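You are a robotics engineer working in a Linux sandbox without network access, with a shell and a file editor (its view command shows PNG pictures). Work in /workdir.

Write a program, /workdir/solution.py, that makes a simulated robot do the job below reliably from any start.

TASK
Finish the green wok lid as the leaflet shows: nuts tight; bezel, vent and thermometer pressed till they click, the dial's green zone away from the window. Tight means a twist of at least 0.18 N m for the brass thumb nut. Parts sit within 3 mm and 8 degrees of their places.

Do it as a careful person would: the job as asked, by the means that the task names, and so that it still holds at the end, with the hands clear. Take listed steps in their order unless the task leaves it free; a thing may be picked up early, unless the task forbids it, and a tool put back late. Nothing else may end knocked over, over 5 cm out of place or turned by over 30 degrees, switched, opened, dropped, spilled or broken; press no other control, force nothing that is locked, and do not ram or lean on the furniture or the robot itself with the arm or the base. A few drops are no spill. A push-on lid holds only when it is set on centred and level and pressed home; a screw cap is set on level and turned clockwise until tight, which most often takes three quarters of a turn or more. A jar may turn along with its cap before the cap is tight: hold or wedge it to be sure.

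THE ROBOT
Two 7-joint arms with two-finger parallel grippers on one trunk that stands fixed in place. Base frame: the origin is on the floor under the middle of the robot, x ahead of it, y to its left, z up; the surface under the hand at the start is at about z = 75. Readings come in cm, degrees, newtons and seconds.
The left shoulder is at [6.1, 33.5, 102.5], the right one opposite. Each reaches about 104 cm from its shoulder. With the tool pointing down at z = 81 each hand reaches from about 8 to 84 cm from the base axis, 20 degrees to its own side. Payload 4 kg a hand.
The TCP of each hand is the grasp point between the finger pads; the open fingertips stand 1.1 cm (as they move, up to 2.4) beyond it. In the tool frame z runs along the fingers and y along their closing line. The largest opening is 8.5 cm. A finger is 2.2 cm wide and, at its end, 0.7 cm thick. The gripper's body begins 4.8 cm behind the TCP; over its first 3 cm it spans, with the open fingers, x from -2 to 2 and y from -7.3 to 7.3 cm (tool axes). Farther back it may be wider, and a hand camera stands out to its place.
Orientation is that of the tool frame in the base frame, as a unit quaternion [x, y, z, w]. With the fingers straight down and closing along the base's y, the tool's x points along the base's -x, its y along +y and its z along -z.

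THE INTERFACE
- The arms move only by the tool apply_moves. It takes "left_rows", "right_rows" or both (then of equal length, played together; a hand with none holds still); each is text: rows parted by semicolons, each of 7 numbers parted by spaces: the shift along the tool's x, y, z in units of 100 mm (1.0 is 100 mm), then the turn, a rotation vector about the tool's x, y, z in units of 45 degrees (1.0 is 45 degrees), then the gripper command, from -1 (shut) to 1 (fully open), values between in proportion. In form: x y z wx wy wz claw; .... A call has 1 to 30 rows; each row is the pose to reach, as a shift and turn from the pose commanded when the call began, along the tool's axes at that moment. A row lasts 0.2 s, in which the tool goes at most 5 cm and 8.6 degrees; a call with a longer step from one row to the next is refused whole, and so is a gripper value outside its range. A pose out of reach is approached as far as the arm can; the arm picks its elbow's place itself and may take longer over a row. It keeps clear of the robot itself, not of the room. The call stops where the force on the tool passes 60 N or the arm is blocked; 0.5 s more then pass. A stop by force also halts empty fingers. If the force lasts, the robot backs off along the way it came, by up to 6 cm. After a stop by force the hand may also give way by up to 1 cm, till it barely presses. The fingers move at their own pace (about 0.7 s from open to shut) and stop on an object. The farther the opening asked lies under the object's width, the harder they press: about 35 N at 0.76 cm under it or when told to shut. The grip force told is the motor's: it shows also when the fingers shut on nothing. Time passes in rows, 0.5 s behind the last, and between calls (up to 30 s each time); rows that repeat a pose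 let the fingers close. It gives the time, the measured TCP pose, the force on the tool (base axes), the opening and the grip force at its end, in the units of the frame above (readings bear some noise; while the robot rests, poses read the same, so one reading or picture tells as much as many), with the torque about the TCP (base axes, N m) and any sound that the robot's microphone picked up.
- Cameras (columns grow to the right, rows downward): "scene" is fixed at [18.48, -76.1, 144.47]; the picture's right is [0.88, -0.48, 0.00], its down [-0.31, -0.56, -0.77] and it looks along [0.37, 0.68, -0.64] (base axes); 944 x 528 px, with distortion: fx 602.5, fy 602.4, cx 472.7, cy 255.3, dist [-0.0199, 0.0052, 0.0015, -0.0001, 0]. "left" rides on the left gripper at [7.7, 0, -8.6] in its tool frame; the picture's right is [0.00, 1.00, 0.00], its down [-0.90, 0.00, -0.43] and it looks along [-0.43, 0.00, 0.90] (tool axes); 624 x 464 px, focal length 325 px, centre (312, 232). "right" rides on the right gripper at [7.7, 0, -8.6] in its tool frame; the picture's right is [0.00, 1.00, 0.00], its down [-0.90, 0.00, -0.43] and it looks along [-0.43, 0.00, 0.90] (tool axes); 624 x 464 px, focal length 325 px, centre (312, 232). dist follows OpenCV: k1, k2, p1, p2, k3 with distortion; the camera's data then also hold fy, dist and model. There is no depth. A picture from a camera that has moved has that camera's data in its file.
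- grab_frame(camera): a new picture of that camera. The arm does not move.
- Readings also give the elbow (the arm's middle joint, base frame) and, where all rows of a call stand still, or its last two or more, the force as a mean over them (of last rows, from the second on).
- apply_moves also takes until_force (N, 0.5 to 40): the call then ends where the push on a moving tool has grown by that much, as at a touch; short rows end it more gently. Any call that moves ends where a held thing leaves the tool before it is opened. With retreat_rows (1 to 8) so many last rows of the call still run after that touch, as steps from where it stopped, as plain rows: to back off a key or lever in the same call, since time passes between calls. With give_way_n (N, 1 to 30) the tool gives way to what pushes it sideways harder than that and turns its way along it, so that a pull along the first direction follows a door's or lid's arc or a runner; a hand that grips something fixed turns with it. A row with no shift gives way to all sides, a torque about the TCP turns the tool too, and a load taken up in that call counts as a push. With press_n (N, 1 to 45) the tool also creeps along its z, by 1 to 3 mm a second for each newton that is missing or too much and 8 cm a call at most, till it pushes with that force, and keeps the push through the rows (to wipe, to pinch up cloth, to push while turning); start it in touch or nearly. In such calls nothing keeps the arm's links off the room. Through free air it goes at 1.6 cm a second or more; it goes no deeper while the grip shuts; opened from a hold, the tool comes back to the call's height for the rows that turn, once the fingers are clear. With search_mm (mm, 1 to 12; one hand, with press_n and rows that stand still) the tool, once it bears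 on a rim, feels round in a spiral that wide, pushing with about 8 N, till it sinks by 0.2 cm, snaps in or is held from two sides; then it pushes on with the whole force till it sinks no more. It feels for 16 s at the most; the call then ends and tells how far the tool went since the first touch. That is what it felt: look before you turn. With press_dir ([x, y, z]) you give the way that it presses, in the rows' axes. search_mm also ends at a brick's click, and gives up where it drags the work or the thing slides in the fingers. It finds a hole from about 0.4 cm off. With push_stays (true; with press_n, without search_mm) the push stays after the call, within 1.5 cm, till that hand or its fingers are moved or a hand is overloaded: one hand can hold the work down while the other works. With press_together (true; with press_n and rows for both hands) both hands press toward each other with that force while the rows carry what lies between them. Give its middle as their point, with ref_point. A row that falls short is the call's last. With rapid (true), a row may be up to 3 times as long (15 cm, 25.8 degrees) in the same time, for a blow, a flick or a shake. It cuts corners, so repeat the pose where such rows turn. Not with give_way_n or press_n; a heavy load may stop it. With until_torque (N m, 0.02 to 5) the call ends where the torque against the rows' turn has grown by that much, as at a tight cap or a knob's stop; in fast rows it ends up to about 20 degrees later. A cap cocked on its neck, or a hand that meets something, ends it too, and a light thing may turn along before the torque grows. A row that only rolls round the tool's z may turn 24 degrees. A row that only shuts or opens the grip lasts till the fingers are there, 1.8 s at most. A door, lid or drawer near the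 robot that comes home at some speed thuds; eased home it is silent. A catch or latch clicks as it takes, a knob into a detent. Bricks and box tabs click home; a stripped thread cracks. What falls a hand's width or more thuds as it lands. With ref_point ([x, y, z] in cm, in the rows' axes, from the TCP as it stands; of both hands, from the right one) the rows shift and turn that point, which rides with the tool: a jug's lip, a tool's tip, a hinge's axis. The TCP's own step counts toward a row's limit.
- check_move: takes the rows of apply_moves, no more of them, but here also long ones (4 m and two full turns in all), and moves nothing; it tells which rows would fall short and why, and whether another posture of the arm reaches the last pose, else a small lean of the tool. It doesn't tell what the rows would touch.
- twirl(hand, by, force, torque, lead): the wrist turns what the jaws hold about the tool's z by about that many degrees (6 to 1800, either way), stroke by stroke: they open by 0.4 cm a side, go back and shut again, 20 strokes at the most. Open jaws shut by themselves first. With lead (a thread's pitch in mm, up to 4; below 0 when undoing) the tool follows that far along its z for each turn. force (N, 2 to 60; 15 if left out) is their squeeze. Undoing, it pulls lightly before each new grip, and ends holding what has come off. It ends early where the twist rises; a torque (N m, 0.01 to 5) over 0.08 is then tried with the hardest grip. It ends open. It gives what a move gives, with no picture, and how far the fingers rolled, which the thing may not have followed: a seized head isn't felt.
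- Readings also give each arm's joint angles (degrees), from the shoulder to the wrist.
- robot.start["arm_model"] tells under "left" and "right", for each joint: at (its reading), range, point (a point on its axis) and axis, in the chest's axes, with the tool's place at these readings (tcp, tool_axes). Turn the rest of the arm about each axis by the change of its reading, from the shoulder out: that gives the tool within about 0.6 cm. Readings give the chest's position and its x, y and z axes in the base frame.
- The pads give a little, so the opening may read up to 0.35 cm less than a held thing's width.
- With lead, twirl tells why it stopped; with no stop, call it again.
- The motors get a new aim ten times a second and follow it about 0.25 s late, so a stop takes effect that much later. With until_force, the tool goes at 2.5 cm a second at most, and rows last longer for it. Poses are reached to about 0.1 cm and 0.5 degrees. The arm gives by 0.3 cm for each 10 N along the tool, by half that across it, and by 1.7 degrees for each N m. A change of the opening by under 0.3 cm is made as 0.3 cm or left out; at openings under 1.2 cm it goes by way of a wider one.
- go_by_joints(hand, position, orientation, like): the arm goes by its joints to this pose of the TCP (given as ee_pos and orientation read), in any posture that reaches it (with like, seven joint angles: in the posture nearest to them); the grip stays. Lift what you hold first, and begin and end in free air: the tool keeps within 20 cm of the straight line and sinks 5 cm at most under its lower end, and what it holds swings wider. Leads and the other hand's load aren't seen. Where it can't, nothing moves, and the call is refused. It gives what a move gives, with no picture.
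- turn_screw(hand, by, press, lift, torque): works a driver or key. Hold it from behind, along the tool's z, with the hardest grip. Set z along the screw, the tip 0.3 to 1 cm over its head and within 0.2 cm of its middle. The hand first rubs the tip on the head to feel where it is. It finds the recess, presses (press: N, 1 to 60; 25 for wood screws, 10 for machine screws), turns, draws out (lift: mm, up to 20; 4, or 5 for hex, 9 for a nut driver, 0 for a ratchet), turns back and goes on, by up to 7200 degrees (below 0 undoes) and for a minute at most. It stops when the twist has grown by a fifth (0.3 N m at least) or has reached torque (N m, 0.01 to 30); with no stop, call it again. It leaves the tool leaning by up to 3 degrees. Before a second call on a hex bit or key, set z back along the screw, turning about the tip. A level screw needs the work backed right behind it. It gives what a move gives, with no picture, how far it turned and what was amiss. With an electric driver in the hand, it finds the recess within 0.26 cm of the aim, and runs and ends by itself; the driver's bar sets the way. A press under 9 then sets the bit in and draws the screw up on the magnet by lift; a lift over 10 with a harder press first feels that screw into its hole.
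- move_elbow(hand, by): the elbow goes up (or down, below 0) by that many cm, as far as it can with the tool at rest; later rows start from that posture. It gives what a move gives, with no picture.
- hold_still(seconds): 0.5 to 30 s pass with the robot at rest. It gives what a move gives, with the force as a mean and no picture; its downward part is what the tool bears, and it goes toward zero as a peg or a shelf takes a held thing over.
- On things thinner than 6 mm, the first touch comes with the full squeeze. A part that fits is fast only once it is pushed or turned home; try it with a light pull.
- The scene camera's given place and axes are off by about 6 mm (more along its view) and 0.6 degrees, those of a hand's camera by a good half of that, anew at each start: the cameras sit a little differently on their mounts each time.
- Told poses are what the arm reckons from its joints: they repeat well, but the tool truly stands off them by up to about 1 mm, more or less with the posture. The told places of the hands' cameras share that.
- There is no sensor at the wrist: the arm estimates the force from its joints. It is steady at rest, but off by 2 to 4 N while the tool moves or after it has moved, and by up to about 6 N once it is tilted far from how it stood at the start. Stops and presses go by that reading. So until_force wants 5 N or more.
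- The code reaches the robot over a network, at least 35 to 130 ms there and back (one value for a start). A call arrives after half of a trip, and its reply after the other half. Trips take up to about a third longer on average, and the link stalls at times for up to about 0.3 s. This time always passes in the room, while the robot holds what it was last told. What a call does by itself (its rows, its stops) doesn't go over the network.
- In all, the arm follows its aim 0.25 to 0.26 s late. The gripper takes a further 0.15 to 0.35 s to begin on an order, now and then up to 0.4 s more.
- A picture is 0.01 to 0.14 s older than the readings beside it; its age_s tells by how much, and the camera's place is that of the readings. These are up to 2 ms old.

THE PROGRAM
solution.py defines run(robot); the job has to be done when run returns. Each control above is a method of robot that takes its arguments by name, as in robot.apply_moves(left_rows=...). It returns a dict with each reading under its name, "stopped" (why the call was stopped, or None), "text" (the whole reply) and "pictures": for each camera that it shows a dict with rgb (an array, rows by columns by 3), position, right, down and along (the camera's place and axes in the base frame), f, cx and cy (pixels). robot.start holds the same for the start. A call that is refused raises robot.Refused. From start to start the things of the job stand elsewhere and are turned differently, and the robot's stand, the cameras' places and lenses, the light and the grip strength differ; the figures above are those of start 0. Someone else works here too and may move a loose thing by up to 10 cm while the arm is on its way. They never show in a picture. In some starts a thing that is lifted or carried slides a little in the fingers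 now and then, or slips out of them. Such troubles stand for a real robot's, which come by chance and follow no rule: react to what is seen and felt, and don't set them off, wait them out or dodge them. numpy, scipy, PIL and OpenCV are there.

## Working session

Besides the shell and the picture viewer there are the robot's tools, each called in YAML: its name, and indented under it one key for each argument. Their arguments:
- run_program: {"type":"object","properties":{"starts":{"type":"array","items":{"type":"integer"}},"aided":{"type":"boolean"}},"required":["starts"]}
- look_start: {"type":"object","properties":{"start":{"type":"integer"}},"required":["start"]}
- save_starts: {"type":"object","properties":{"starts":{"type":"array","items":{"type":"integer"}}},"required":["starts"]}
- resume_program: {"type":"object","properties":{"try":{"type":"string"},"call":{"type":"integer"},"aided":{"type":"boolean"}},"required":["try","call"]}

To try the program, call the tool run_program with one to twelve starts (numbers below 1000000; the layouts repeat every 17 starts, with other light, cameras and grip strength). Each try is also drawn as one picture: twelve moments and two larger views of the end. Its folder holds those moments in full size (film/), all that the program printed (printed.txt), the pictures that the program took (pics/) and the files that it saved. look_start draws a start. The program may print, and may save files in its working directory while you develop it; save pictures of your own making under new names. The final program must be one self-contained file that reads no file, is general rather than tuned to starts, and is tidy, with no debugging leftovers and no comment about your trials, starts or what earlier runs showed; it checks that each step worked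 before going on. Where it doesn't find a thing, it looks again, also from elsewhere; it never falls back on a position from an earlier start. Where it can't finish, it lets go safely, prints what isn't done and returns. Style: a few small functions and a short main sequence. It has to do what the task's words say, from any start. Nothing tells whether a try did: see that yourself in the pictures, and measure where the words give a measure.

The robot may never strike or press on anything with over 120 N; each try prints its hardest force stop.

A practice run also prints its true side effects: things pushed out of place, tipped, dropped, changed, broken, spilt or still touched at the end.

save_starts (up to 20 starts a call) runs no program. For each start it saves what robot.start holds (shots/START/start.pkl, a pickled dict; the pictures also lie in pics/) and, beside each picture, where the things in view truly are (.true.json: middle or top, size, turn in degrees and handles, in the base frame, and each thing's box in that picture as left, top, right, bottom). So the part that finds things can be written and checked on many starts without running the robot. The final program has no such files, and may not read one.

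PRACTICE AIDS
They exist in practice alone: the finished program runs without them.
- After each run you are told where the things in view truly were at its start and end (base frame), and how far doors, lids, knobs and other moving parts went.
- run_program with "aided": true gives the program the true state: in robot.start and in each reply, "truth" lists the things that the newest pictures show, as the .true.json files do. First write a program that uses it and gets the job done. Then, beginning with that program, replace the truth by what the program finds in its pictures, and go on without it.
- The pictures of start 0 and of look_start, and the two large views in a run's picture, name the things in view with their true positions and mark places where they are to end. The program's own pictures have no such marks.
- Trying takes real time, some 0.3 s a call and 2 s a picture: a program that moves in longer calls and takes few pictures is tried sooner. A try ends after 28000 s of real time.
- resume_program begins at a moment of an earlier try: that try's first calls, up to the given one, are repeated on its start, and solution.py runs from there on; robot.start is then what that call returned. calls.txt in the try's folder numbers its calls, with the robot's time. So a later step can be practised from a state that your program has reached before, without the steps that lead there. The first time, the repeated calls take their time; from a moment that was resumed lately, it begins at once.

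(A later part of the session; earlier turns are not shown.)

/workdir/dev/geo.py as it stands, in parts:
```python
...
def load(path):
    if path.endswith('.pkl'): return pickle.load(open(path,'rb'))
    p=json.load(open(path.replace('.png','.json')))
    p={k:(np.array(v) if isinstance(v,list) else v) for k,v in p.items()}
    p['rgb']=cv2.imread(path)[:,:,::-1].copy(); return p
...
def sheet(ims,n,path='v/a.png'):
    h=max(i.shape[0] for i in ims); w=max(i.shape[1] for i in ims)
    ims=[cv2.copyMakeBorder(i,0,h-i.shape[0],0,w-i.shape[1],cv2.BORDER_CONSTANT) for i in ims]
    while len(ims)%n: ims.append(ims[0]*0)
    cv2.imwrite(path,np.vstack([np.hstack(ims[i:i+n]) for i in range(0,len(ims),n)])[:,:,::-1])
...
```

```bash
cd /workdir && cat src/e_arm.py src/f_plan.py
```

```text
# ---------------------------------------------------------------- the arms

UPPER_ARM, FOREARM, WRIST_TO_TCP = 42.1, 31.4, 30.95
EASY_REACH, FULL_REACH = 72.0, 73.2
TRAVEL_HEIGHT = 7.0


def between(start, goal, swing, stride=4.5):
    """Poses from one to the other, the tool swinging by so many degrees about the vertical."""
    rest = Rotation.from_matrix(start[:3, :3].T @ turn(UP, -swing) @ goal[:3, :3]).as_rotvec()
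    way = goal[:3, 3] - start[:3, 3]
    count = int(max(np.linalg.norm(way) / stride, np.hypot(swing, np.degrees(np.linalg.norm(rest))) / 7.5)) + 1
    return np.array([pose(start[:3, 3] + share * way,
                          turn(UP, share * swing) @ start[:3, :3] @ Rotation.from_rotvec(share * rest).as_matrix())
                     for share in np.arange(1, count + 1) / count])


class Arm:
    def __init__(self, robot, side):
        self.robot, self.side, self.readings = robot, side, robot.start
        self.sign = 1 if side == 'left' else -1
        chest = pose(robot.start['chest position'], np.transpose(robot.start['chest axes']))
        self.shoulder = apply(chest, robot.start['arm_model'][side]['point'][1])
        self.width = FULL_OPENING
        self.mount = calibrate(robot.start['pictures'][side], self.opening)[0]
        self.load = None

    def reading(self, name):
        return np.array(self.readings[f'{self.side}_{name}'], float)

    @property
    def tool(self):
        return pose(self.reading('ee_pos'), Rotation.from_quat(self.reading('orientation')).as_matrix())

    @property
    def opening(self):
        return float(self.reading('opening'))

    def look(self):
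        picture = self.robot.grab_frame(camera=self.side)['pictures'][self.side]
        return View(picture, self.tool, self.mount, self.opening)

    def to_wrist(self, tools):
        return tools[:, :3, 3] - WRIST_TO_TCP * tools[:, :3, 2] - self.shoulder

    def posture(self, tools):
        """With the elbow up: the wrist's distance, the upper arm's slope, the wrist's bend and the tool's roll."""
        wrist = self.to_wrist(tools)
        reach, along = np.linalg.norm(wrist, axis=1, keepdims=True), unit(wrist)
        foot = (UPPER_ARM ** 2 - FOREARM ** 2 + reach ** 2) / (2 * reach)
        elbow = foot * along + np.sqrt(np.maximum(UPPER_ARM ** 2 - foot ** 2, 0)) * unit(UP - along * along[:, 2:])
        hinge = np.cross(wrist - elbow, tools[:, :3, 2])
        roll = np.degrees(np.arctan2(np.sum(hinge * -tools[:, :3, 0], axis=1), np.sum(hinge * -tools[:, :3, 1], axis=1)))
        slope = angle_between(elbow, UP) * np.sign(np.sum(elbow[:, :2] * wrist[:, :2], axis=1))
        return reach[:, 0], slope, angle_between(wrist - elbow, tools[:, :3, 2]), roll

    def strain(self, tools):
        """How awkward these poses are for the arm; infinite where it can't take them."""
        reach, slope, bend, roll = self.posture(tools)
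        limits = [(reach, 69, FULL_REACH), (-reach, -38, -28), (-slope, -22, -6), (-bend, -35, -18), (bend, 100, 112),
                  (np.abs(roll), 100, 150)]
        shares = np.array([np.maximum(value - easy, 0) / (most - easy) for value, easy, most in limits])
        return np.where(shares.max(axis=0) > 1, np.inf, 4 * (shares ** 2).sum(axis=0))

    def within_reach(self, tools):
        """The poses, drawn toward the shoulder where they are too far from it."""
        wrist, tools = self.to_wrist(tools), tools.copy()
        excess = np.hypot(*wrist[:, :2].T) - np.sqrt(EASY_REACH ** 2 - wrist[:, 2] ** 2)
        tools[:, :2, 3] -= np.maximum(excess, 0)[:, None] * unit(wrist[:, :2])
        return tools

    def call(self, control, **arguments):
        self.readings = getattr(self.robot, control)(**arguments)
        return self.readings

    def follow(self, tools, **options):
        """Moves through the poses. Tells whether a touch ended the move."""
        for first in range(0, len(tools), 30):
            steps = inverse(self.tool) @ tools[first:first + 30]
            rows = np.c_[steps[:, :3, 3] / 10, Rotation.from_matrix(steps[:, :3, :3]).as_rotvec(degrees=True) / 45,
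                         np.full(len(steps), np.clip(2 * self.width / FULL_OPENING - 1, -1, 1))]
            text = ';'.join(' '.join(f'{value:.5f}' for value in row) for row in rows)
            stopped = self.call('apply_moves', **{f'{self.side}_rows': text}, **options)['stopped']
            if options and stopped:
                return True
            missed = np.linalg.norm(self.tool[:3, 3] - tools[first:first + 30][-1, :3, 3])
            if stopped or missed > 1 and not options:
                raise Setback(f'the {self.side} arm did not get through: {stopped or "it fell short"}')
        return False

    def line_to(self, goal, stride=4.5, **options):
        return self.follow(between(self.tool, goal, 0, stride), **options)

    def settle(self, goal):
        """Goes to a pose nearby, and corrects what is left over."""
        for _ in range(4):
            self.line_to(goal, 2)
            if distance(self.tool, goal) < 0.04:
                break

    def lower(self, by, force=7):
        """Goes straight down until it has gone so far or touches. Tells whether it touched."""
        return self.line_to(shifted(self.tool, -by * UP), 0.35, until_force=force)

    def rise(self, by):
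        self.follow(self.within_reach(between(self.tool, shifted(self.tool, by * UP), 0, 2)))

    def open_to(self, width):
        self.width = min(width, FULL_OPENING)
        self.follow(np.array([self.tool]))

    def swing_to(self, goal):
        """The way across to a pose, swinging to the side that keeps the wrist's roll within its range."""
        def final_roll(way):
            rolls = np.r_[self.sign * self.reading('joint angles')[6], self.posture(way)[3]]
            return abs(np.unwrap(rolls, period=360)[-1])

        swing = wrapped(tool_yaw(goal) - tool_yaw(self.tool))
        ways = [between(self.tool, goal, angle, 4) for angle in (swing, swing - np.copysign(360, swing))]
        return ways[1] if final_roll(ways[0]) > 180 > final_roll(ways[1]) else ways[0]

    def travel(self, goal, relief):
        """Goes up as far as the things on the way ask for, across, and down to a pose."""
        start, way = self.tool, self.swing_to(goal)
        points = hand_points(round(max(self.width, self.opening), 1))
        if self.load:
            points = np.vstack([points, apply(self.load.held, self.load.shape.rings.reshape(-1, 3))])
        lowest = (way[:, 2, :3] @ points.T).min(axis=1)
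        clear = way[:, 2, 3] + relief.lift_needed(self.within_reach(way), points)[:, -1]
        way[:, 2, 3] = np.maximum(way[:, 2, 3], max(clear.max(), relief.table + TRAVEL_HEIGHT - lowest.min()))
        top = shifted(start, max(way[0, 2, 3] - start[2, 3], 0) * UP)
        way = np.concatenate([between(start, top, 0, 3), way, between(way[-1], goal, 0, 3), [goal]])
        self.follow(self.within_reach(way))

    def park(self, relief):
        home = pose([self.shoulder[0] + 38, self.shoulder[1] + 20 * self.sign, relief.table + 21],
                    tool_axes(180 + 28 * self.sign))
        if distance(self.tool, home) > 3:
            self.travel(home, relief)


# ---------------------------------------------------------------- choosing a grip

CLEARANCE = 1.0
STEEPEST = 62.0


@dataclass
class Load:
    """A part in the fingers: its pose in the tool frame and its width between them."""
    name: str
    held: np.ndarray
    width: float

    @property
    def shape(self):
        return SHAPES[self.name]


@dataclass
class Goal:
    """Where a part may be set; if it is keyed, it has to face the way that this pose does."""
    where: np.ndarray
    lean: float = STEEPEST
    drop: float = 0.2
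    keyed: bool = False
    rise: float = 0.0


@dataclass
class Plan:
    cost: float
    arm: Arm
    load: Load
    pick: np.ndarray
    place: np.ndarray
    goal: Goal
    drop: float


@functools.cache
def grips(name):
    """The ways to hold a part across its axis, each with a cost for how little of it the pads cover."""
    shape, found = SHAPES[name], []
    heights = np.arange(0.01, shape.height, 0.02)
    radii = shape.CELL * np.array([np.flatnonzero(shape.section[int(h / shape.CELL) + 1]).max() for h in heights])
    long = shape.core.any()
    offsets = (0, -0.6, 0.6, -2.5, 2.5) if long else (0, -0.35, 0.35, -0.7, 0.7)
    for lean, offset, depth in itertools.product(range(-180, 180, 10), offsets, (-0.1, 0.05, 0.15, 0.3, 0.45, 0.65, 0.9)):
        axes = tool_axes(0, lean).T
        x, z = (np.outer(heights - KINDS[name].grip_height, axes[:, 2]) + [0 if long else offset, 0, -depth]).T[::2]
        radius = radii[(np.abs(x) < PAD_HALF_WIDTH + 0.2) & (z < 0.15)].max(initial=0)
        covered = 0.02 * np.sum((np.abs(x) < PAD_HALF_WIDTH - 0.2) & (z < 0) & (radii > radius - 0.09))
        if covered > 0.19 and radius > 0.7 * shape.radius:
            width = 2 * (radius + shape.core[1])
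            middle = [0 if long else offset, 0, fingertip(width) - depth]
            held = pose(middle - axes @ [offset if long else 0, 0, KINDS[name].grip_height], axes)
            overlap = np.min([covered / min(0.8, 0.7 * shape.height), 1]) + np.min([depth + 0.15, 0.3])
            found.append((8 * (1.3 - overlap) + 2 * abs(offset), lean, Load(name, held, width)))
    return found


def spins(shape, where):
    """The turns about its axis that leave a part's outline as it is, beginning with one that has its y level."""
    first = heading(where[2, :2]) if abs(where[2, 2]) < 0.999 and not shape.core.any() else 0
    return np.array([pose(axes=turn(UP, first + angle)) for angle in range(0, 360, 180 if shape.core.any() else 10)])


def rate(arm, relief, load, tools, drop, rise):
    """The cost of having the hand at each of these poses, and how far above each it has to stay."""
    leans = angle_between(tools[:, :3, 2], -UP)
    costs = np.maximum(arm.strain(tools), arm.strain(shifted(tools, rise * UP))) + (leans / 20) ** 2 / 2 + leans / 20
    costs[(leans > STEEPEST) | (np.abs(tools[:, 2, 1]) > 0.3)] = np.inf
    lifts, able = np.zeros(len(tools)), np.isfinite(costs)
    if able.any():
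        needed = np.maximum(*[relief.lift_needed(tools[able], hand_points(round(load.width + extra, 1)))
                              for extra in (0, CLEARANCE)])
        lifts[able] = np.maximum(needed[:, 0], 0)
        cramped = (needed[:, 1:3] > lifts[able, None] + 0.11) @ [4, 1.5] + 0.5 * (needed[:, 3] > lifts[able] + 2.1)
        costs[able] += np.where(needed[:, 0] > drop, np.inf, cramped + 2 * lifts[able])
    return costs, lifts


def plan_move(arms, relief, name, where, goals):
    """The easiest way for one arm to take a part from where it is to one of the goals, or None."""
    best, turns = None, spins(SHAPES[name], where)
    options = []
    for (cost, lean, load), goal in itertools.product(grips(name), goals):
        leans = [angle_between((at @ turns @ inverse(load.held))[:, :3, 2], -UP).min() for at in (where, goal.where)]
        if leans[0] <= STEEPEST and leans[1] <= goal.lean + 2:
            options.append((cost + sum(leans) / 20, cost, load, goal))
    for (least, cost, load, goal), arm in itertools.product(sorted(options, key=lambda option: option[0]), arms):
        if best and least > best.cost:
            break
        picks = where @ turns @ inverse(load.held)
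        places = goal.where @ (turns if goal.keyed else spins(load.shape, goal.where)) @ inverse(load.held)
        pick_costs = rate(arm, relief, load, picks, 0, 0)[0]
        if not np.isfinite(pick_costs).any():
            continue
        place_costs, lifts = rate(arm, relief, load, places, goal.drop, goal.rise)
        swings = np.abs(arm.posture(picks)[3][:, None] - arm.posture(places)[3])
        costs = cost + pick_costs[:, None] + place_costs + swings / 200
        if goal.keyed:
            costs[~np.eye(len(costs), dtype=bool)] = np.inf
        i, j = np.unravel_index(costs.argmin(), costs.shape)
        if costs[i, j] < (best.cost if best else np.inf):
            held = Load(name, inverse(picks[i]) @ where, load.width)
            best = Plan(costs[i, j], arm, held, picks[i], places[j], goal, lifts[j])
    return best
```

```bash
cd /workdir && cat dev/mech.py dev/head.py dev/lib.py lg
```

```text
NAMES={'orange window seal':'seal','window pane':'pane','heat shield':'shield','beech lid bar':'bar','white heat washer':'washer','black lid post':'post','window bezel':'bezel','black vent grommet':'grommet','red steam valve':'valve','lid thermometer':'thermometer','brass thumb nut':'nut'}

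def measure_load(arm, view):
    load = arm.load
    if abs(arm.opening - load.width) > 0.45:
        raise Setback('lost')
    keyed = load.name == 'thermometer'
    where, met = fit(load.shape, view.tool @ load.held, [view], [0.2, 0.03, 0.1, 0.7, 2, 4 if keyed else 0.5], (5, 4, 3, 2, 2), view.tool[:3, :3])
    held = inverse(view.tool) @ where
    note('held', load.name, 'met %.2f' % met, 'moved', held[:3, 3] - load.held[:3, 3], Rotation.from_matrix(held[:3, :3] @ load.held[:3, :3].T).as_rotvec(degrees=True), 'w', arm.opening)
    load.held = held

def run(robot):
    arms = [Arm(robot, side) for side in ('left', 'right')]
    T = {}
    def gather():
        for t in robot.last: T[(t['name'], tuple(t['centre']))] = t
    gather()
    empty = Relief(75, [])
    for arm in arms:
        home = pose([44, 53 * arm.sign, 98], tool_axes(180 + 28 * arm.sign))
        arm.call('go_by_joints', hand=arm.side, position=home[:3, 3].tolist(), orientation=Rotation.from_matrix(home[:3, :3]).as_quat().tolist(), like=[-28, 25, 0, 85, 0, 70, 0])
    for arm in arms:
        arm.travel(pose([66, 5 * arm.sign, 101], tool_axes(180, 25)), empty); arm.look(); gather()
        arm.park(empty)
    T = list(T.values())
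    l = [t for t in T if t['name'] == 'green wok lid'][0]; lid = pose([*l['centre'][:2], 75], turn(UP, l['yaw']))
    parts = [(NAMES[t['name']], pose([*t['centre'][:2], t['foot_top_z'][0]], turn(UP, t['yaw']))) for t in T if t['name'] in NAMES]
    sh = [w for n, w in parts if n == 'shield'][0]; o = np.round((sh[:3, 3] - [75.8, -31.5, 76.2]) / 5) * 5
    lf = [t for t in T if t['name'] == 'wok lid leaflet'][0]
    fix = [(BOARD, pose(o + [65.2, 19.5, 75])), (STAND, sh), (LEAFLET, pose([lf['centre'][0] - 9, lf['centre'][1], 75]))]
    done = []
    for st in STEPS:
        K = KINDS[st.name]; shape = SHAPES[st.name]
        plans = []
        for k, (n, w) in enumerate(parts):
            if n == st.name:
                rel = Relief(75, fix + [(LID, lid)] + [(SHAPES[s.name], s.on(lid)) for s in done] + [(SHAPES[a], b) for a, b in parts if b is not w])
                p = plan_move(arms, rel, n, w, [Goal(st.on(lid), K.lean, K.drop, n == 'thermometer', st.entry - st.seat + .3)])
                if p: plans.append((p.cost, k, p, rel))
        if not plans: print('no plan', st.name); break
        _, k, plan, rel = min(plans); n, w = parts.pop(k); arm = plan.arm
        note('=====', n, arm.side, 'cost %.1f' % plan.cost, 'drop %.2f' % plan.drop, 'held', fmt(plan.load.held), 'model', np.ravel(arm.posture(plan.pick[None])), np.ravel(arm.posture(plan.place[None])))
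        try:
            for other in arms:
                if other is not arm: other.park(rel)
            arm.width = plan.load.width + CLEARANCE
            arm.travel(shifted(plan.pick, 4.5 * UP), rel)
            view = arm.look()
            w2, met = fit(shape, w, [view], [0.3, 0.3, 0.1, 0.3, 0.3, 3], (5, 4, 3, 2, 2))
            note('part met %.2f' % met, w2[:3, 3] - w[:3, 3])
            tool = w2 @ inverse(plan.load.held)
            arm.settle(shifted(tool, 2 * UP))
            arm.lower(arm.tool[2, 3] - tool[2, 3])
            arm.open_to(plan.load.width - K.squeeze)
            held = inverse(arm.tool) @ w2
            held[1, 3] -= apply(held, [0, 0, K.grip_height])[1]
            arm.load = Load(n, held, plan.load.width)
            arm.rise(4)
            measure_load(arm, arm.look())
            hover = shifted(plan.place, (max(st.entry + 2.3, 11.8) - st.seat) * UP)
            if shape.core.any(): hover = hover @ pose([0, 3, 0])
            arm.travel(hover, rel)
            view = arm.look()
            measure_load(arm, view)
            others = [(SHAPES[s.name], s.on(lid)) for s in done] + [(shape, view.tool @ arm.load.held)]
            lid2, met = fit(LID, lid, [view], [.3, .3, .15, .2, .2, 1], (6, 4, 3, 2, 2), others=others)
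            note('lid met %.2f' % met, fmt(lid2)); lid = lid2
            seat = levelled(st.on(lid))
            now = levelled(plan.place @ arm.load.held)
            if n != 'thermometer' and not shape.core.any(): seat[:3, :3] = now[:3, :3]
            elif shape.core.any() and seat[:3, 0] @ now[:3, 0] < 0: seat = seat @ pose(axes=turn(UP, 180))
            tool = seat @ inverse(arm.load.held)
            above = shifted(tool, (st.entry - st.seat + 0.4) * UP)
            arm.line_to(shifted(above, 0.8 * UP), 2)
            arm.settle(above)
            left = lambda: (arm.tool @ arm.load.held)[2, 3] - seat[2, 3]
            arm.lower(left() - plan.drop + 0.2)
            note('after lower: left %.2f' % left(), 'lateral', (arm.tool - tool)[:2, 3])
            down = (arm.tool[:3, :3].T @ -UP).tolist()
            if K.push:
                for force in (10, 18, 26):
                    arm.follow(np.array([arm.tool] * 5), press_n=force, press_dir=down)
                    note('after press: left %.2f' % left())
            elif n == 'nut':
                for k in range(5):
                    r = arm.call('twirl', hand=arm.side, by=720, force=15, torque=0.25, lead=1.0)
                    note('after twirl: left %.2f' % left())
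                    if r['stopped']: break
            elif left() > plan.drop + 0.4:
                arm.follow(np.array([arm.tool] * 5), press_n=10, press_dir=down, search_mm=3)
                note('after search: left %.2f' % left())
                arm.lower(max(left() - plan.drop + 0.2, 0.1))
            arm.open_to(plan.load.width + CLEARANCE); arm.load = None
            arm.rise(max(st.entry - st.seat + 2, 4))
            view = arm.look()
            w3, met = fit(shape, seat, [view], [.2, .2, .2, 2, 2, 3], (5, 4, 3, 2, 2), others=others[:-1] + [(LID, lid)])
            note('check met %.2f' % met, fmt(inverse(lid) @ w3), [t for t in robot.last if NAMES.get(t['name']) == n])
            done.append(st)
        except Setback as e:
            print('setback', n, e); note('SETBACK', e); arm.load = None; arm.open_to(6); arm.rise(8)
    for arm in arms: arm.park(rel)
import pickle, time
np.set_printoptions(precision=2, suppress=True, linewidth=200)
LOG = open('log.txt', 'w', buffering=1)
VIEWS = open('views.pkl', 'wb')
NV = [0]
def note(*a):
    print(*a, file=LOG)
def fmt(T): return '%s ax%s h%.1f' % (T[:3, 3], T[:2, 2] * 57.3, heading(T[:3, 0]))
class Proxy:
    def __init__(s, robot):
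        s.r, s.start, s.Refused, s.truth, s.n = robot, robot.start, robot.Refused, {}, 0
        s.seen(robot.start)
        pickle.dump({k: v for k, v in robot.start.items()}, open('start.pkl', 'wb'))
    def seen(s, r):
        if r.get('truth'): s.last = r['truth']
    def __getattr__(s, name):
        def f(**kw):
            s.n += 1
            r = getattr(s.r, name)(**kw); s.seen(r)
            side = kw.get('hand') or kw.get('camera') or ('left' if 'left_rows' in kw else 'right')
            o = {k: (v.count(';') + 1 if k.endswith('rows') and isinstance(v, str) else np.round(v, 2).tolist() if isinstance(v, (list, float)) else v) for k, v in kw.items()}
            if name == 'grab_frame': note('  #%d look %s v%d' % (s.n, side, NV[0])); return r
            if side + '_ee_pos' not in r: note('  #%d' % s.n, name, r['text'][:300]); return r
            g = lambda k: np.array(r[side + '_' + k])
            extra = [l for l in r['text'].split('\n') if l and not l.startswith(('left_', 'right_', 'time', 'chest', 'truth'))]
            note('  #%d t%.0f' % (s.n, r['time']), name[:5], *['%s=%s' % kv for kv in o.items() if kv[0] not in ('position', 'orientation')], g('ee_pos'), 'F', g('contact_force').round(0), 'Tz %.2f' % g('torque')[2], 'w%.2f/%.0f' % (g('opening'), g('grasp_force')), 'q', g('joint angles').round(0).astype(int), '|', r['stopped'] or '', ' '.join(extra)[:400])
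            return r
        return f
_look = Arm.look
def look(self):
    v = _look(self); v.index = NV[0]; NV[0] += 1
    pickle.dump(dict(call=self.robot.n, side=self.side, tool=v.tool, mount=v.mount, opening=v.opening, f=v.focal, c=v.centre, load=self.load and (self.load.name, self.load.held), truth=getattr(self.robot, 'last', None)), VIEWS); VIEWS.flush()
    return v
Arm.look = look
_run = run
def run(robot):
    _run(Proxy(robot))
import sys, glob, pickle, types, time
sys.path.insert(0,'/workdir/dev')
import geo
from geo import load, sheet, gam
for f in sorted(glob.glob('/workdir/src/[a-y]_*.py')): exec(compile(open(f).read(),f,'exec'))
np.set_printoptions(precision=3, suppress=True, linewidth=170)
def mounts(start):
    return {s:calibrate(start['pictures'][s],start[s+'_opening'])[0] for s in ('left','right')}
def view_of(p,M,side=None):
    if 'p' in p: tool=pose(p['p'],p['R'])
    else: tool=pose(p['position'],np.c_[p['right'],p['down'],p['along']])@inverse(MOUNT)
    v=View(p,tool,M[p.get('side',side)],p.get('w',8.5)); v.raw=p['rgb']; return v
def crop(v,X,hw,hh,z,items=(),g=.7):
    u=np.round(v.project(np.asarray(X,float))).astype(int); im=cv2.copyMakeBorder(v.raw,300,300,300,300,0); u=np.clip(u,-100,700)
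    c=gam(cv2.resize(im[300+u[1]-hh:300+u[1]+hh,300+u[0]-hw:300+u[0]+hw],None,fx=z,fy=z,interpolation=cv2.INTER_CUBIC),g)
    for sh,T in items:
        for q in v.project(visible_edges(sh,T,v)[:,:3]): cv2.circle(c,tuple(np.round((q-u+[hw,hh]+.5)*z-.5).astype(int).tolist()),1 if z>2.2 else 0,(255,0,255),-1)
    return c
import os
if os.path.exists('/workdir/v/a.png'): os.remove('/workdir/v/a.png')
def run_views(run):
    f=open(f'/workdir/runs/{run}/views.pkl','rb'); out=[]
    files=[p for p in sorted(glob.glob(f'/workdir/runs/{run}/pics/*.png'),key=lambda p:int(os.path.basename(p).split('_')[0])) if not os.path.basename(p).startswith('000')]
    while True:
        try: m=pickle.load(f)
        except Exception: break
        m['file']=files[len(out)]; out.append(m)
    return out
def mview(m):
    rgb=cv2.imread(m['file'])[:,:,::-1].copy()
    v=View(dict(rgb=rgb,f=m['f'],cx=m['c'][0],cy=m['c'][1]),m['tool'],m['mount'],m['opening']); v.raw=rgb; v.meta=m; return v
def over(v,items,others=(),g=.7,z=1):
    im=gam(cv2.resize(v.raw,None,fx=z,fy=z,interpolation=cv2.INTER_CUBIC),g)
    for sh,T in items:
        for q in v.project(visible_edges(sh,T,v,others)[:,:3]): cv2.circle(im,tuple(np.round((q+.5)*z-.5).astype(int).tolist()),0,(255,0,255),-1)
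    return im
#!/bin/bash
# lg run_start from to
sed -n "$2,$3p" runs/$1/log.txt | sed -E "s/ q \[[^]]*\]//; s/apply //; s/_rows//; s/(left|right) joints allow a turn about the tool's z of: \[[^]]*\]//; s/ \((left|right) hand\): the force on the tool changed by as much as was asked; the commanded pose now lies on the row's line, as far along as the tool got/ TOUCH/; s/ press_dir=\[[^]]*\]//; s/\[\{'name.*'centre': (\[[^]]*\]).*'yaw': ([^,]*), 'tilt': ([^,]*),.*/ true \1 \2 \3/; s/ +/ /g" | cut -c1-${4:-260}
```

```bash
cd /workdir && cat dev/geo.py && ls runs/008_start11 && ls runs/006_start17 && cat shots/0/pics/*scene*.true.json | head -c 7000
```

```text
import numpy as np, json, cv2, pickle
def load(path):
    if path.endswith('.pkl'): return pickle.load(open(path,'rb'))
    p=json.load(open(path.replace('.png','.json')))
    p={k:(np.array(v) if isinstance(v,list) else v) for k,v in p.items()}
    p['rgb']=cv2.imread(path)[:,:,::-1].copy(); return p
def ray(p,u,v):
    d=p['along']+(u-p['cx'])/p['f']*p['right']+(v-p['cy'])/p['f']*p['down']; return d/np.linalg.norm(d)
def tri(obs):
    A=np.zeros((3,3));b=np.zeros(3)
    for p,u,v in obs:
        d=ray(p,u,v);M=np.eye(3)-np.outer(d,d);A+=M;b+=M@p['position']
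    return np.linalg.solve(A,b)
def proj(p,X):
    d=np.asarray(X,float)-p['position']; z=d@p['along']
    return np.stack([p['cx']+p['f']*(d@p['right'])/z,p['cy']+p['f']*(d@p['down'])/z],-1)
def plane_view(p,o,a,b,w,h,res):
    u,v=np.meshgrid(np.arange(int(w*res))/res,np.arange(int(h*res))/res)
    X=np.array(o)+u[...,None]*np.array(a)+v[...,None]*np.array(b)
    m=proj(p,X).astype(np.float32)
    return cv2.remap(p['rgb'],m[...,0],m[...,1],cv2.INTER_CUBIC)
def sheet(ims,n,path='v/a.png'):
    h=max(i.shape[0] for i in ims); w=max(i.shape[1] for i in ims)
    ims=[cv2.copyMakeBorder(i,0,h-i.shape[0],0,w-i.shape[1],cv2.BORDER_CONSTANT) for i in ims]
    while len(ims)%n: ims.append(ims[0]*0)
    cv2.imwrite(path,np.vstack([np.hstack(ims[i:i+n]) for i in range(0,len(ims),n)])[:,:,::-1])
def gam(im,g=0.7): return (255*(im/255.)**g).astype(np.uint8)
calls.txt
film
film.png
log.txt
pics
printed.txt
solution.py
start.pkl
views.pkl
calls.txt
far_left0_thermometer.pkl
far_left1_seal.pkl
far_left2_valve.pkl
far_left3_bezel.pkl
far_left4_pane.pkl
far_left5_grommet.pkl
far_right0_post.pkl
far_right1_post.pkl
far_right2_washer.pkl
far_right3_washer.pkl
far_right4_nut.pkl
far_right5_bar.pkl
far_right6_nut.pkl
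far_right7_shield.pkl
film
film.png
near_left0_thermometer.pkl
near_left1_seal.pkl
near_left2_valve.pkl
near_left3_bezel.pkl
near_left4_pane.pkl
near_left5_grommet.pkl
near_right0_post.pkl
near_right1_post.pkl
near_right2_washer.pkl
near_right3_washer.pkl
near_right4_nut.pkl
near_right5_bar.pkl
near_right6_nut.pkl
near_right7_shield.pkl
pics
printed.txt
solution.py
start.pkl
survey_left0.pkl
survey_left1.pkl
survey_left2.pkl
survey_left3.pkl
survey_right0.pkl
survey_right1.pkl
survey_right2.pkl
survey_right3.pkl
truth.pkl
{"time_s": 0.0, "things": [{"name": "green wok lid", "centre": [67.8, -6.0, 80.5], "size": [27.7, 27.7, 11.0], "yaw": -88.0, "tilt": 0, "foot_top_z": [75.0, 86.0], "box": [440, 192, 594, 310]}, {"name": "orange window seal", "centre": [57.8, 23.8, 77.0], "size": [4.6, 4.6, 0.5], "yaw": -87.0, "tilt": 0, "foot_top_z": [76.8, 77.3], "box": [388, 178, 410, 192]}, {"name": "window pane", "centre": [65.9, 23.3, 77.0], "size": [4.6, 4.6, 0.5], "yaw": -90.0, "tilt": 0, "foot_top_z": [76.8, 77.3], "box": [431, 171, 446, 182]}, {"name": "heat shield", "centre": [75.8, -31.5, 76.3], "size": [14.0, 3.4, 0.3], "yaw": -90.0, "tilt": 0, "foot_top_z": [76.2, 76.5], "box": [612, 293, 682, 354]}, {"name": "beech lid bar", "centre": [62.8, -36.2, 75.8], "size": [13.8, 2.8, 1.6], "yaw": 125.0, "tilt": 0, "foot_top_z": [75.0, 76.6], "box": [554, 353, 648, 401]}, {"name": "white heat washer", "centre": [52.8, -27.4, 75.4], "size": [2.6, 2.5, 0.8], "yaw": 1.0, "tilt": 0, "foot_top_z": [75.0, 75.8], "box": [502, 355, 518, 372]}, {"name": "black lid post", "centre": [42.7, -25.4, 76.4], "size": [2.7, 2.7, 2.8], "yaw": 10.0, "tilt": 0, "foot_top_z": [75.0, 77.8], "box": [435, 365, 453, 390]}, {"name": "white heat washer", "centre": [49.8, -3.5, 75.4], "size": [2.6, 2.5, 0.8], "yaw":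 -142.0, "tilt": 0, "foot_top_z": [75.0, 75.8], "box": [415, 272, 429, 285]}, {"name": "black lid post", "centre": [47.7, -43.6, 76.4], "size": [2.7, 2.7, 2.8], "yaw": 78.0, "tilt": 0, "foot_top_z": [75.0, 77.8], "box": [534, 446, 555, 475]}, {"name": "window bezel", "centre": [63.9, 33.5, 75.6], "size": [6.0, 6.0, 1.2], "yaw": 136.0, "tilt": 0, "foot_top_z": [75.0, 76.2], "box": [394, 155, 416, 172]}, {"name": "black vent grommet", "centre": [86.7, 28.9, 75.7], "size": [2.4, 2.3, 1.5], "yaw": 127.0, "tilt": 0, "foot_top_z": [75.0, 76.5], "box": [499, 141, 509, 151]}, {"name": "red steam valve", "centre": [60.6, 7.8, 76.0], "size": [2.4, 2.4, 2.0], "yaw": 119.0, "tilt": 180, "foot_top_z": [75.0, 77.0], "box": [440, 220, 453, 231]}, {"name": "lid thermometer", "centre": [45.1, 8.2, 76.8], "size": [4.0, 4.0, 3.6], "yaw": -43.0, "tilt": 0, "foot_top_z": [75.0, 78.6], "box": [358, 230, 381, 252]}, {"name": "brass thumb nut", "centre": [53.6, -39.9, 75.7], "size": [2.6, 2.5, 1.3], "yaw": 85.0, "tilt": 0, "foot_top_z": [75.0, 76.3], "box": [554, 411, 574, 431]}, {"name": "brass thumb nut", "centre": [70.3, -24.7, 75.7], "size": [2.6, 2.5, 1.3], "yaw": 132.0, "tilt": 0, "foot_top_z": [75.0, 76.3], "box": [584, 303, 600, 317]}]}
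```

View /workdir/start0/pics/000_scene.png

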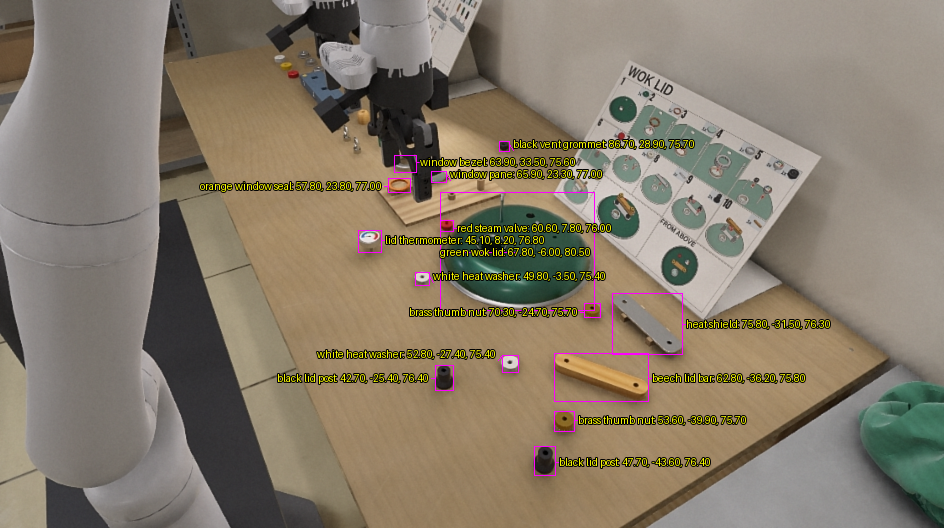

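```bash
cd /workdir && cat > /tmp/s1.py <<'E'
exec(open('dev/lib.py').read())
d='runs/006_start17/'
ims=[load(d+f'survey_{s}{k}.pkl')['rgb'] for s in ('left','right') for k in range(4)]
sheet(ims,3)
t=load(d+'truth.pkl'); print(type(t), len(t))
for s in ('left','right'):
  for k in range(4):
    p=load(d+f'survey_{s}{k}.pkl'); print(s,k,p['position'],p['along'], list(p.keys()) if k==0 else '')
E
python3 /tmp/s1.py
```

```text
<class 'list'> 18
left 0 [ 57.84  38.08 109.48] [-0.436  0.002 -0.9  ] ['position', 'right', 'down', 'along', 'f', 'cx', 'cy', 'age_s', 'rgb', 'p', 'R', 'w', 'side']
left 1 [ 57.77  10.09 109.58] [-0.428 -0.    -0.904] 
left 2 [ 71.38  10.14 112.05] [-0.009  0.003 -1.   ] 
left 3 [ 71.34  38.09 112.  ] [-0.008  0.002 -1.   ] 
right 0 [ 57.68 -37.8  109.54] [-0.432 -0.005 -0.902] ['position', 'right', 'down', 'along', 'f', 'cx', 'cy', 'age_s', 'rgb', 'p', 'R', 'w', 'side']
right 1 [ 57.74  -9.99 109.58] [-0.43   0.    -0.903] 
right 2 [ 71.28 -10.1  112.  ] [-0.011 -0.002 -1.   ] 
right 3 [ 71.41 -38.05 111.92] [-0.008  0.004 -1.   ] 
```

View /workdir/v/a.png

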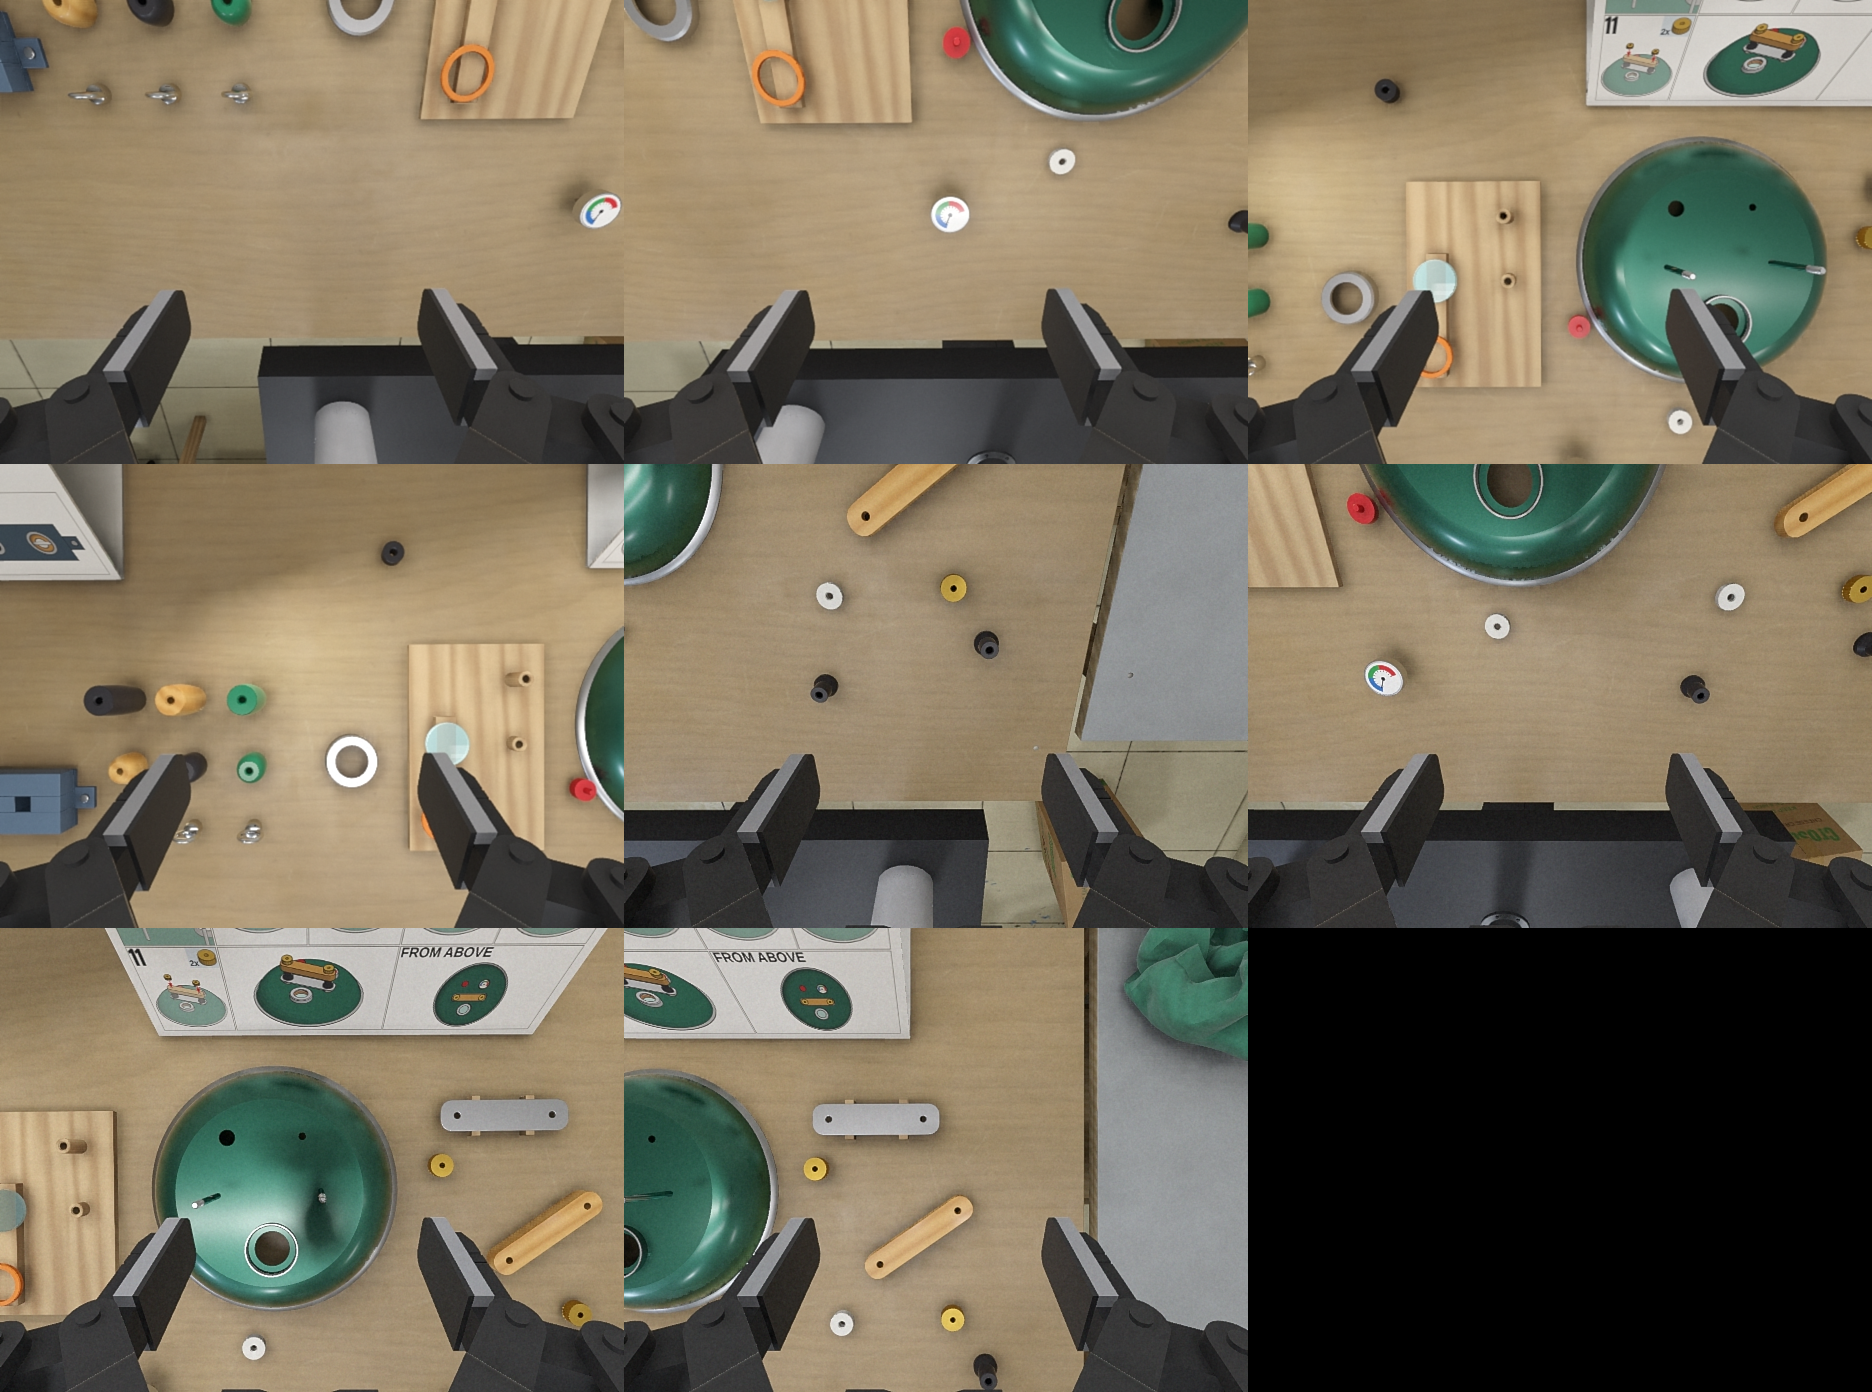

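```bash
cd /workdir && grep -n "=====" runs/008_start11/log.txt | cut -c1-150; sed -i 's/s\/ +\/ \/g"/s\/stops so far.*\/\/; s\/ +\/ \/g"/' lg; ./lg 008_start11 9 75 200
```

```text
9:===== seal left cost 1.4 drop 0.70 held [ 0.   -0.    2.28] ax[0. 0.] h110.0 model [ 48.9   41.62  40.39 -32.24] [ 66.33  59.33  69.06 -29.88]
34:===== pane left cost 0.5 drop 0.22 held [ 0.   -0.    2.28] ax[0. 0.] h110.0 model [ 56.47  49.03  50.33 -30.55] [ 66.52  59.25  70.05 -30.07]
61:===== bezel left cost 9.6 drop 0.00 held [0.26 0.   2.23] ax[9.95 0.  ] h-10.2 model [71.35 73.88 68.16 10.28] [60.53 51.57 48.93 12.31]
93:===== thermometer right cost 0.1 drop 0.00 held [0.  0.  4.9] ax[0. 0.] h100.0 model [59.93 52.15 56.23 23.16] [67.22 60.65 71.06  8.55]
128:===== grommet left cost 4.1 drop 0.00 held [-0.53  0.    3.27] ax[9.95 0.  ] h-99.9 model [69.8  69.12 64.    5.92] [67.93 61.85 62.71  8.97]
160:===== valve right cost 0.4 drop 0.00 held [-0.    0.    3.31] ax[0. 0.] h50.0 model [65.39 60.89 64.15 63.67] [70.15 65.56 78.84 64.7 ]
191:===== washer left cost 0.7 drop 0.08 held [ 0.   -0.    2.48] ax[0. 0.] h-70.0 model [ 61.55  56.42  56.51 -31.41] [ 67.77  61.38  72.21 -33.7 ]
218:===== washer right cost 1.0 drop 0.00 held [0.   0.   2.63] ax[0. 0.] h110.0 model [ 43.19  38.69  31.57 -14.33] [ 61.35  51.68  60.   -11.48]
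244:===== shield right cost 3.9 drop 0.63 held [0.   0.   1.57] ax[0. 0.] h180.0 model [ 65.47  61.48  63.83 -88.32] [ 63.35  54.44  63.33 -66.21]
271:===== post right cost 2.0 drop 0.00 held [-0.    0.    3.59] ax[0. 0.] h180.0 model [53.13 46.13 45.26 68.88] [66.28 56.88 71.18 67.93]
283:===== post right cost 2.0 drop 0.00 held [-0.    0.    3.59] ax[0. 0.] h-10.0 model [54.01 47.01 46.44 61.84] [62.21 50.71 63.99 59.26]
309:===== bar right cost 0.0 drop 0.00 held [-0.    0.    2.51] ax[0. 0.] h-0.0 model [ 57.27  51.48  49.91 -63.69] [ 64.1   51.85  68.52 -65.88]
340:===== nut left cost 0.6 drop 0.00 held [0.   0.   2.73] ax[0. 0.] h-170.0 model [51.21 45.27 41.78 86.03] [68.9  58.71 79.41 87.8 ]
374:===== nut right cost 1.5 drop 0.00 held [0.   0.   2.88] ax[0. 0.] h-90.0 model [38.93 35.21 26.76 75.15] [62.81 48.17 68.55 70.35]
===== seal left cost 1.4 drop 0.70 held [ 0. -0. 2.28] ax[0. 0.] h110.0 model [ 48.9 41.62 40.39 -32.24] [ 66.33 59.33 69.06 -29.88]
 #9 t37 left=12 [53.24 23.32 83.58] F [ 1. -0. -1.] Tz -0.21 w5.63/0 | 
 #10 look left v2
part met 0.67 [-0.07 0. -0.04]
 #11 t38 left=2 [52.96 23.29 80.96] F [-0. -1. 0.] Tz -0.06 w5.63/0 | 
 #12 t39 left=1 [53.09 23.35 81.12] F [ 1. -0. -0.] Tz -0.10 w5.63/0 | 
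 #13 t40 left=1 [53.05 23.29 80.98] F [ 1. -1. -1.] Tz -0.13 w5.63/0 | 
 #14 t42 left=6 until_force=7 [52.95 23.28 78.98] F [ 0. -1. -1.] Tz -0.04 w5.63/0 | 
 #15 t43 left=1 [52.98 23.29 79.05] F [ 1. -1. -1.] Tz -0.03 w4.12/1 | 
 #16 t44 left=3 [53.03 23.29 83.04] F [ 1. -1. -1.] Tz -0.04 w4.39/0 | 
 #17 look left v3
held seal met 0.08 moved [-0.05 -0. 0.1 ] [-0.03 0.35 0. ] w 4.39
 #18 t47 left=11 [56.74 -7.63 88.96] F [ 1. -1. 0.] Tz -0.10 w4.39/0 | 
 #19 look left v4
held seal met 0.14 moved [-0.05 -0.01 0.09] [-0.07 0.28 0. ] w 4.39
lid met 0.72 [62.47 -7.47 74.93] ax[ 0.12 -0.23] h-88.9
 #20 t48 left=3 [56.94 -7.6 83.82] F [ 1. 1. -0.] Tz -0.10 w4.39/0 | 
 #21 t50 left=1 [57.03 -7.61 83.03] F [ 0. -1. -1.] Tz 0.08 w4.39/0 | 
 #22 t50 left=1 [56.93 -7.59 83.03] F [ 1. -1. -1.] Tz 0.01 w4.39/0 | 
 #23 t51 left=2 until_force=7 [56.92 -7.59 82.43] F [ 1. -1. -1.] Tz -0.14 w4.39/0 | 
after lower: left 0.51 lateral [-0.04 0.02]
 #24 t52 left=1 [56.92 -7.59 82.41] F [ 0. -1. -1.] Tz -0.14 w5.59/0 | 
 #25 t54 left=3 [56.9 -7.63 86.47] F [-0. -1. -1.] Tz -0.13 w5.59/0 | 
 #26 look left v5
check met 0.51 [ 0.03 -5.46 4.58] ax[0.44 2.67] h-30.2 true [53.2, 23.3, 77.0] -90.0 0
===== pane left cost 0.5 drop 0.22 held [ 0. -0. 2.28] ax[0. 0.] h110.0 model [ 56.47 49.03 50.33 -30.55] [ 66.52 59.25 70.05 -30.07]
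 #27 t57 left=11 [60.87 23.33 83.55] F [ 0. -0. -1.] Tz 0.00 w5.59/0 | 
 #28 look left v6
part met 0.53 [-0.1 -0.02 -0.18]
 #29 t58 left=2 [60.84 23.3 80.85] F [-0. -0. -1.] Tz -0.01 w5.59/0 | 
 #30 t59 left=1 [60.78 23.22 80.98] F [-0. 0. -1.] Tz -0.05 w5.59/0 | 
 #31 t60 left=1 [60.83 23.33 80.87] F [ 0. -1. -1.] Tz -0.04 w5.59/0 | 
 #32 t60 left=1 [60.79 23.22 80.89] F [ 1. -0. -2.] Tz 0.08 w5.59/0 | 
 #33 t62 left=6 until_force=7 [60.78 23.26 78.89] F [ 2. 0. -0.] Tz 0.05 w5.59/0 | 
 #34 t64 left=1 [60.77 23.25 78.94] F [ 1. -0. -1.] Tz 0.04 w4.60/32 | 
 #35 t65 left=3 [60.74 23.27 82.9 ] F [ 0. 0. -1.] Tz -0.06 w4.60/32 | 
 #36 look left v7
held pane met 0.56 moved [-0.04 -0. -0. ] [-0.24 -1.04 -0. ] w 4.6
 #37 t68 left=11 [56.81 -7.57 89.04] F [ 1. 0. -2.] Tz -0.19 w4.60/32 | 
 #38 look left v8
held pane met 0.60 moved [ 0.01 0. -0.05] [-0.13 1.59 -0. ] w 4.6
lid met 0.70 [62.43 -7.48 74.94] ax[ 0.12 -0.29] h-88.9
 #39 t70 left=3 [56.79 -7.59 83.64] F [-0. -1. -1.] Tz -0.15 w4.60/32 | 
 #40 t70 left=1 [56.91 -7.65 82.74] F [ 1. -0. -1.] Tz -0.03 w4.60/32 | 
 #41 t71 left=1 [56.91 -7.65 82.93] F [ 1. -0. -1.] Tz -0.04 w4.60/32 | 
 #42 t72 left=1 [56.84 -7.64 82.75] F [ 1. -0. -1.] Tz -0.05 w4.60/32 | 
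 #43 t73 left=2 until_force=7 [56.9 -7.7 82.39] F [-0. -0. 3.] Tz -0.06 w4.60/32 | 
after lower: left 0.18 lateral [ 0.04 -0.07]
 #44 t75 left=1 [56.82 -7.64 82.18] F [ 0. -1. -2.] Tz -0.04 w5.63/0 | 
 #45 t76 left=3 [56.82 -7.63 86.12] F [ 1. 0. -2.] Tz -0.17 w5.63/0 | 
 #46 look left v9
check met 0.67 [ 0.05 -5.4 5.25] ax[0.46 0.77] h-30.0 true [56.9, -7.7, 79.7] -119.0 0
===== bezel left cost 9.6 drop 0.00 held [0.26 0. 2.23] ax[9.95 0. ] h-10.2 model [71.35 73.88 68.16 10.28] [60.53 51.57 48.93 12.31]
 #47 t81 left=15 [80.76 17.64 81.76] F [ 0. 0. -1.] Tz -0.12 w7.04/0 | 
 #48 look left v10
part met 0.66 [-0.1 -0. -0.21]
 #49 t82 left=2 [80.63 17.79 78.95] F [-0. -0. 0.] Tz -0.10 w7.04/0 | 
 #50 t83 left=1 [80.59 17.64 78.93] F [-0. -0. -0.] Tz -0.04 w7.04/0 | 
 #51 t84 left=1 [80.6 17.74 78.93] F [-1. -0. -1.] Tz -0.10 w7.04/0 | 
 #52 t85 left=6 until_force=7 [80.59 17.72 76.97] F [-0. -0. -1.] Tz -0.15 w7.04/0 | 
 #53 t87 left=1 [80.62 17.76 77.09] F [ 0. -0. 2.] Tz -0.14 w5.84/26 | 
 #54 t88 left=3 [80.55 17.81 80.89] F [ 1. 0. -2.] Tz -0.13 w5.84/26 | 
 #55 look left v11
held bezel met 0.61 moved [-0.02 -0.01 -0.04] [ 0.2 -0.02 0.02] w 5.84
 #56 t92 left=15 [56.35 -7.12 89.03] F [ 1. -0. -2.] Tz -0.10 w5.84/26 | 
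 #57 look left v12
held bezel met 0.71 moved [ 0. -0. -0.] [ 0.04 -0.12 0. ] w 5.84
```

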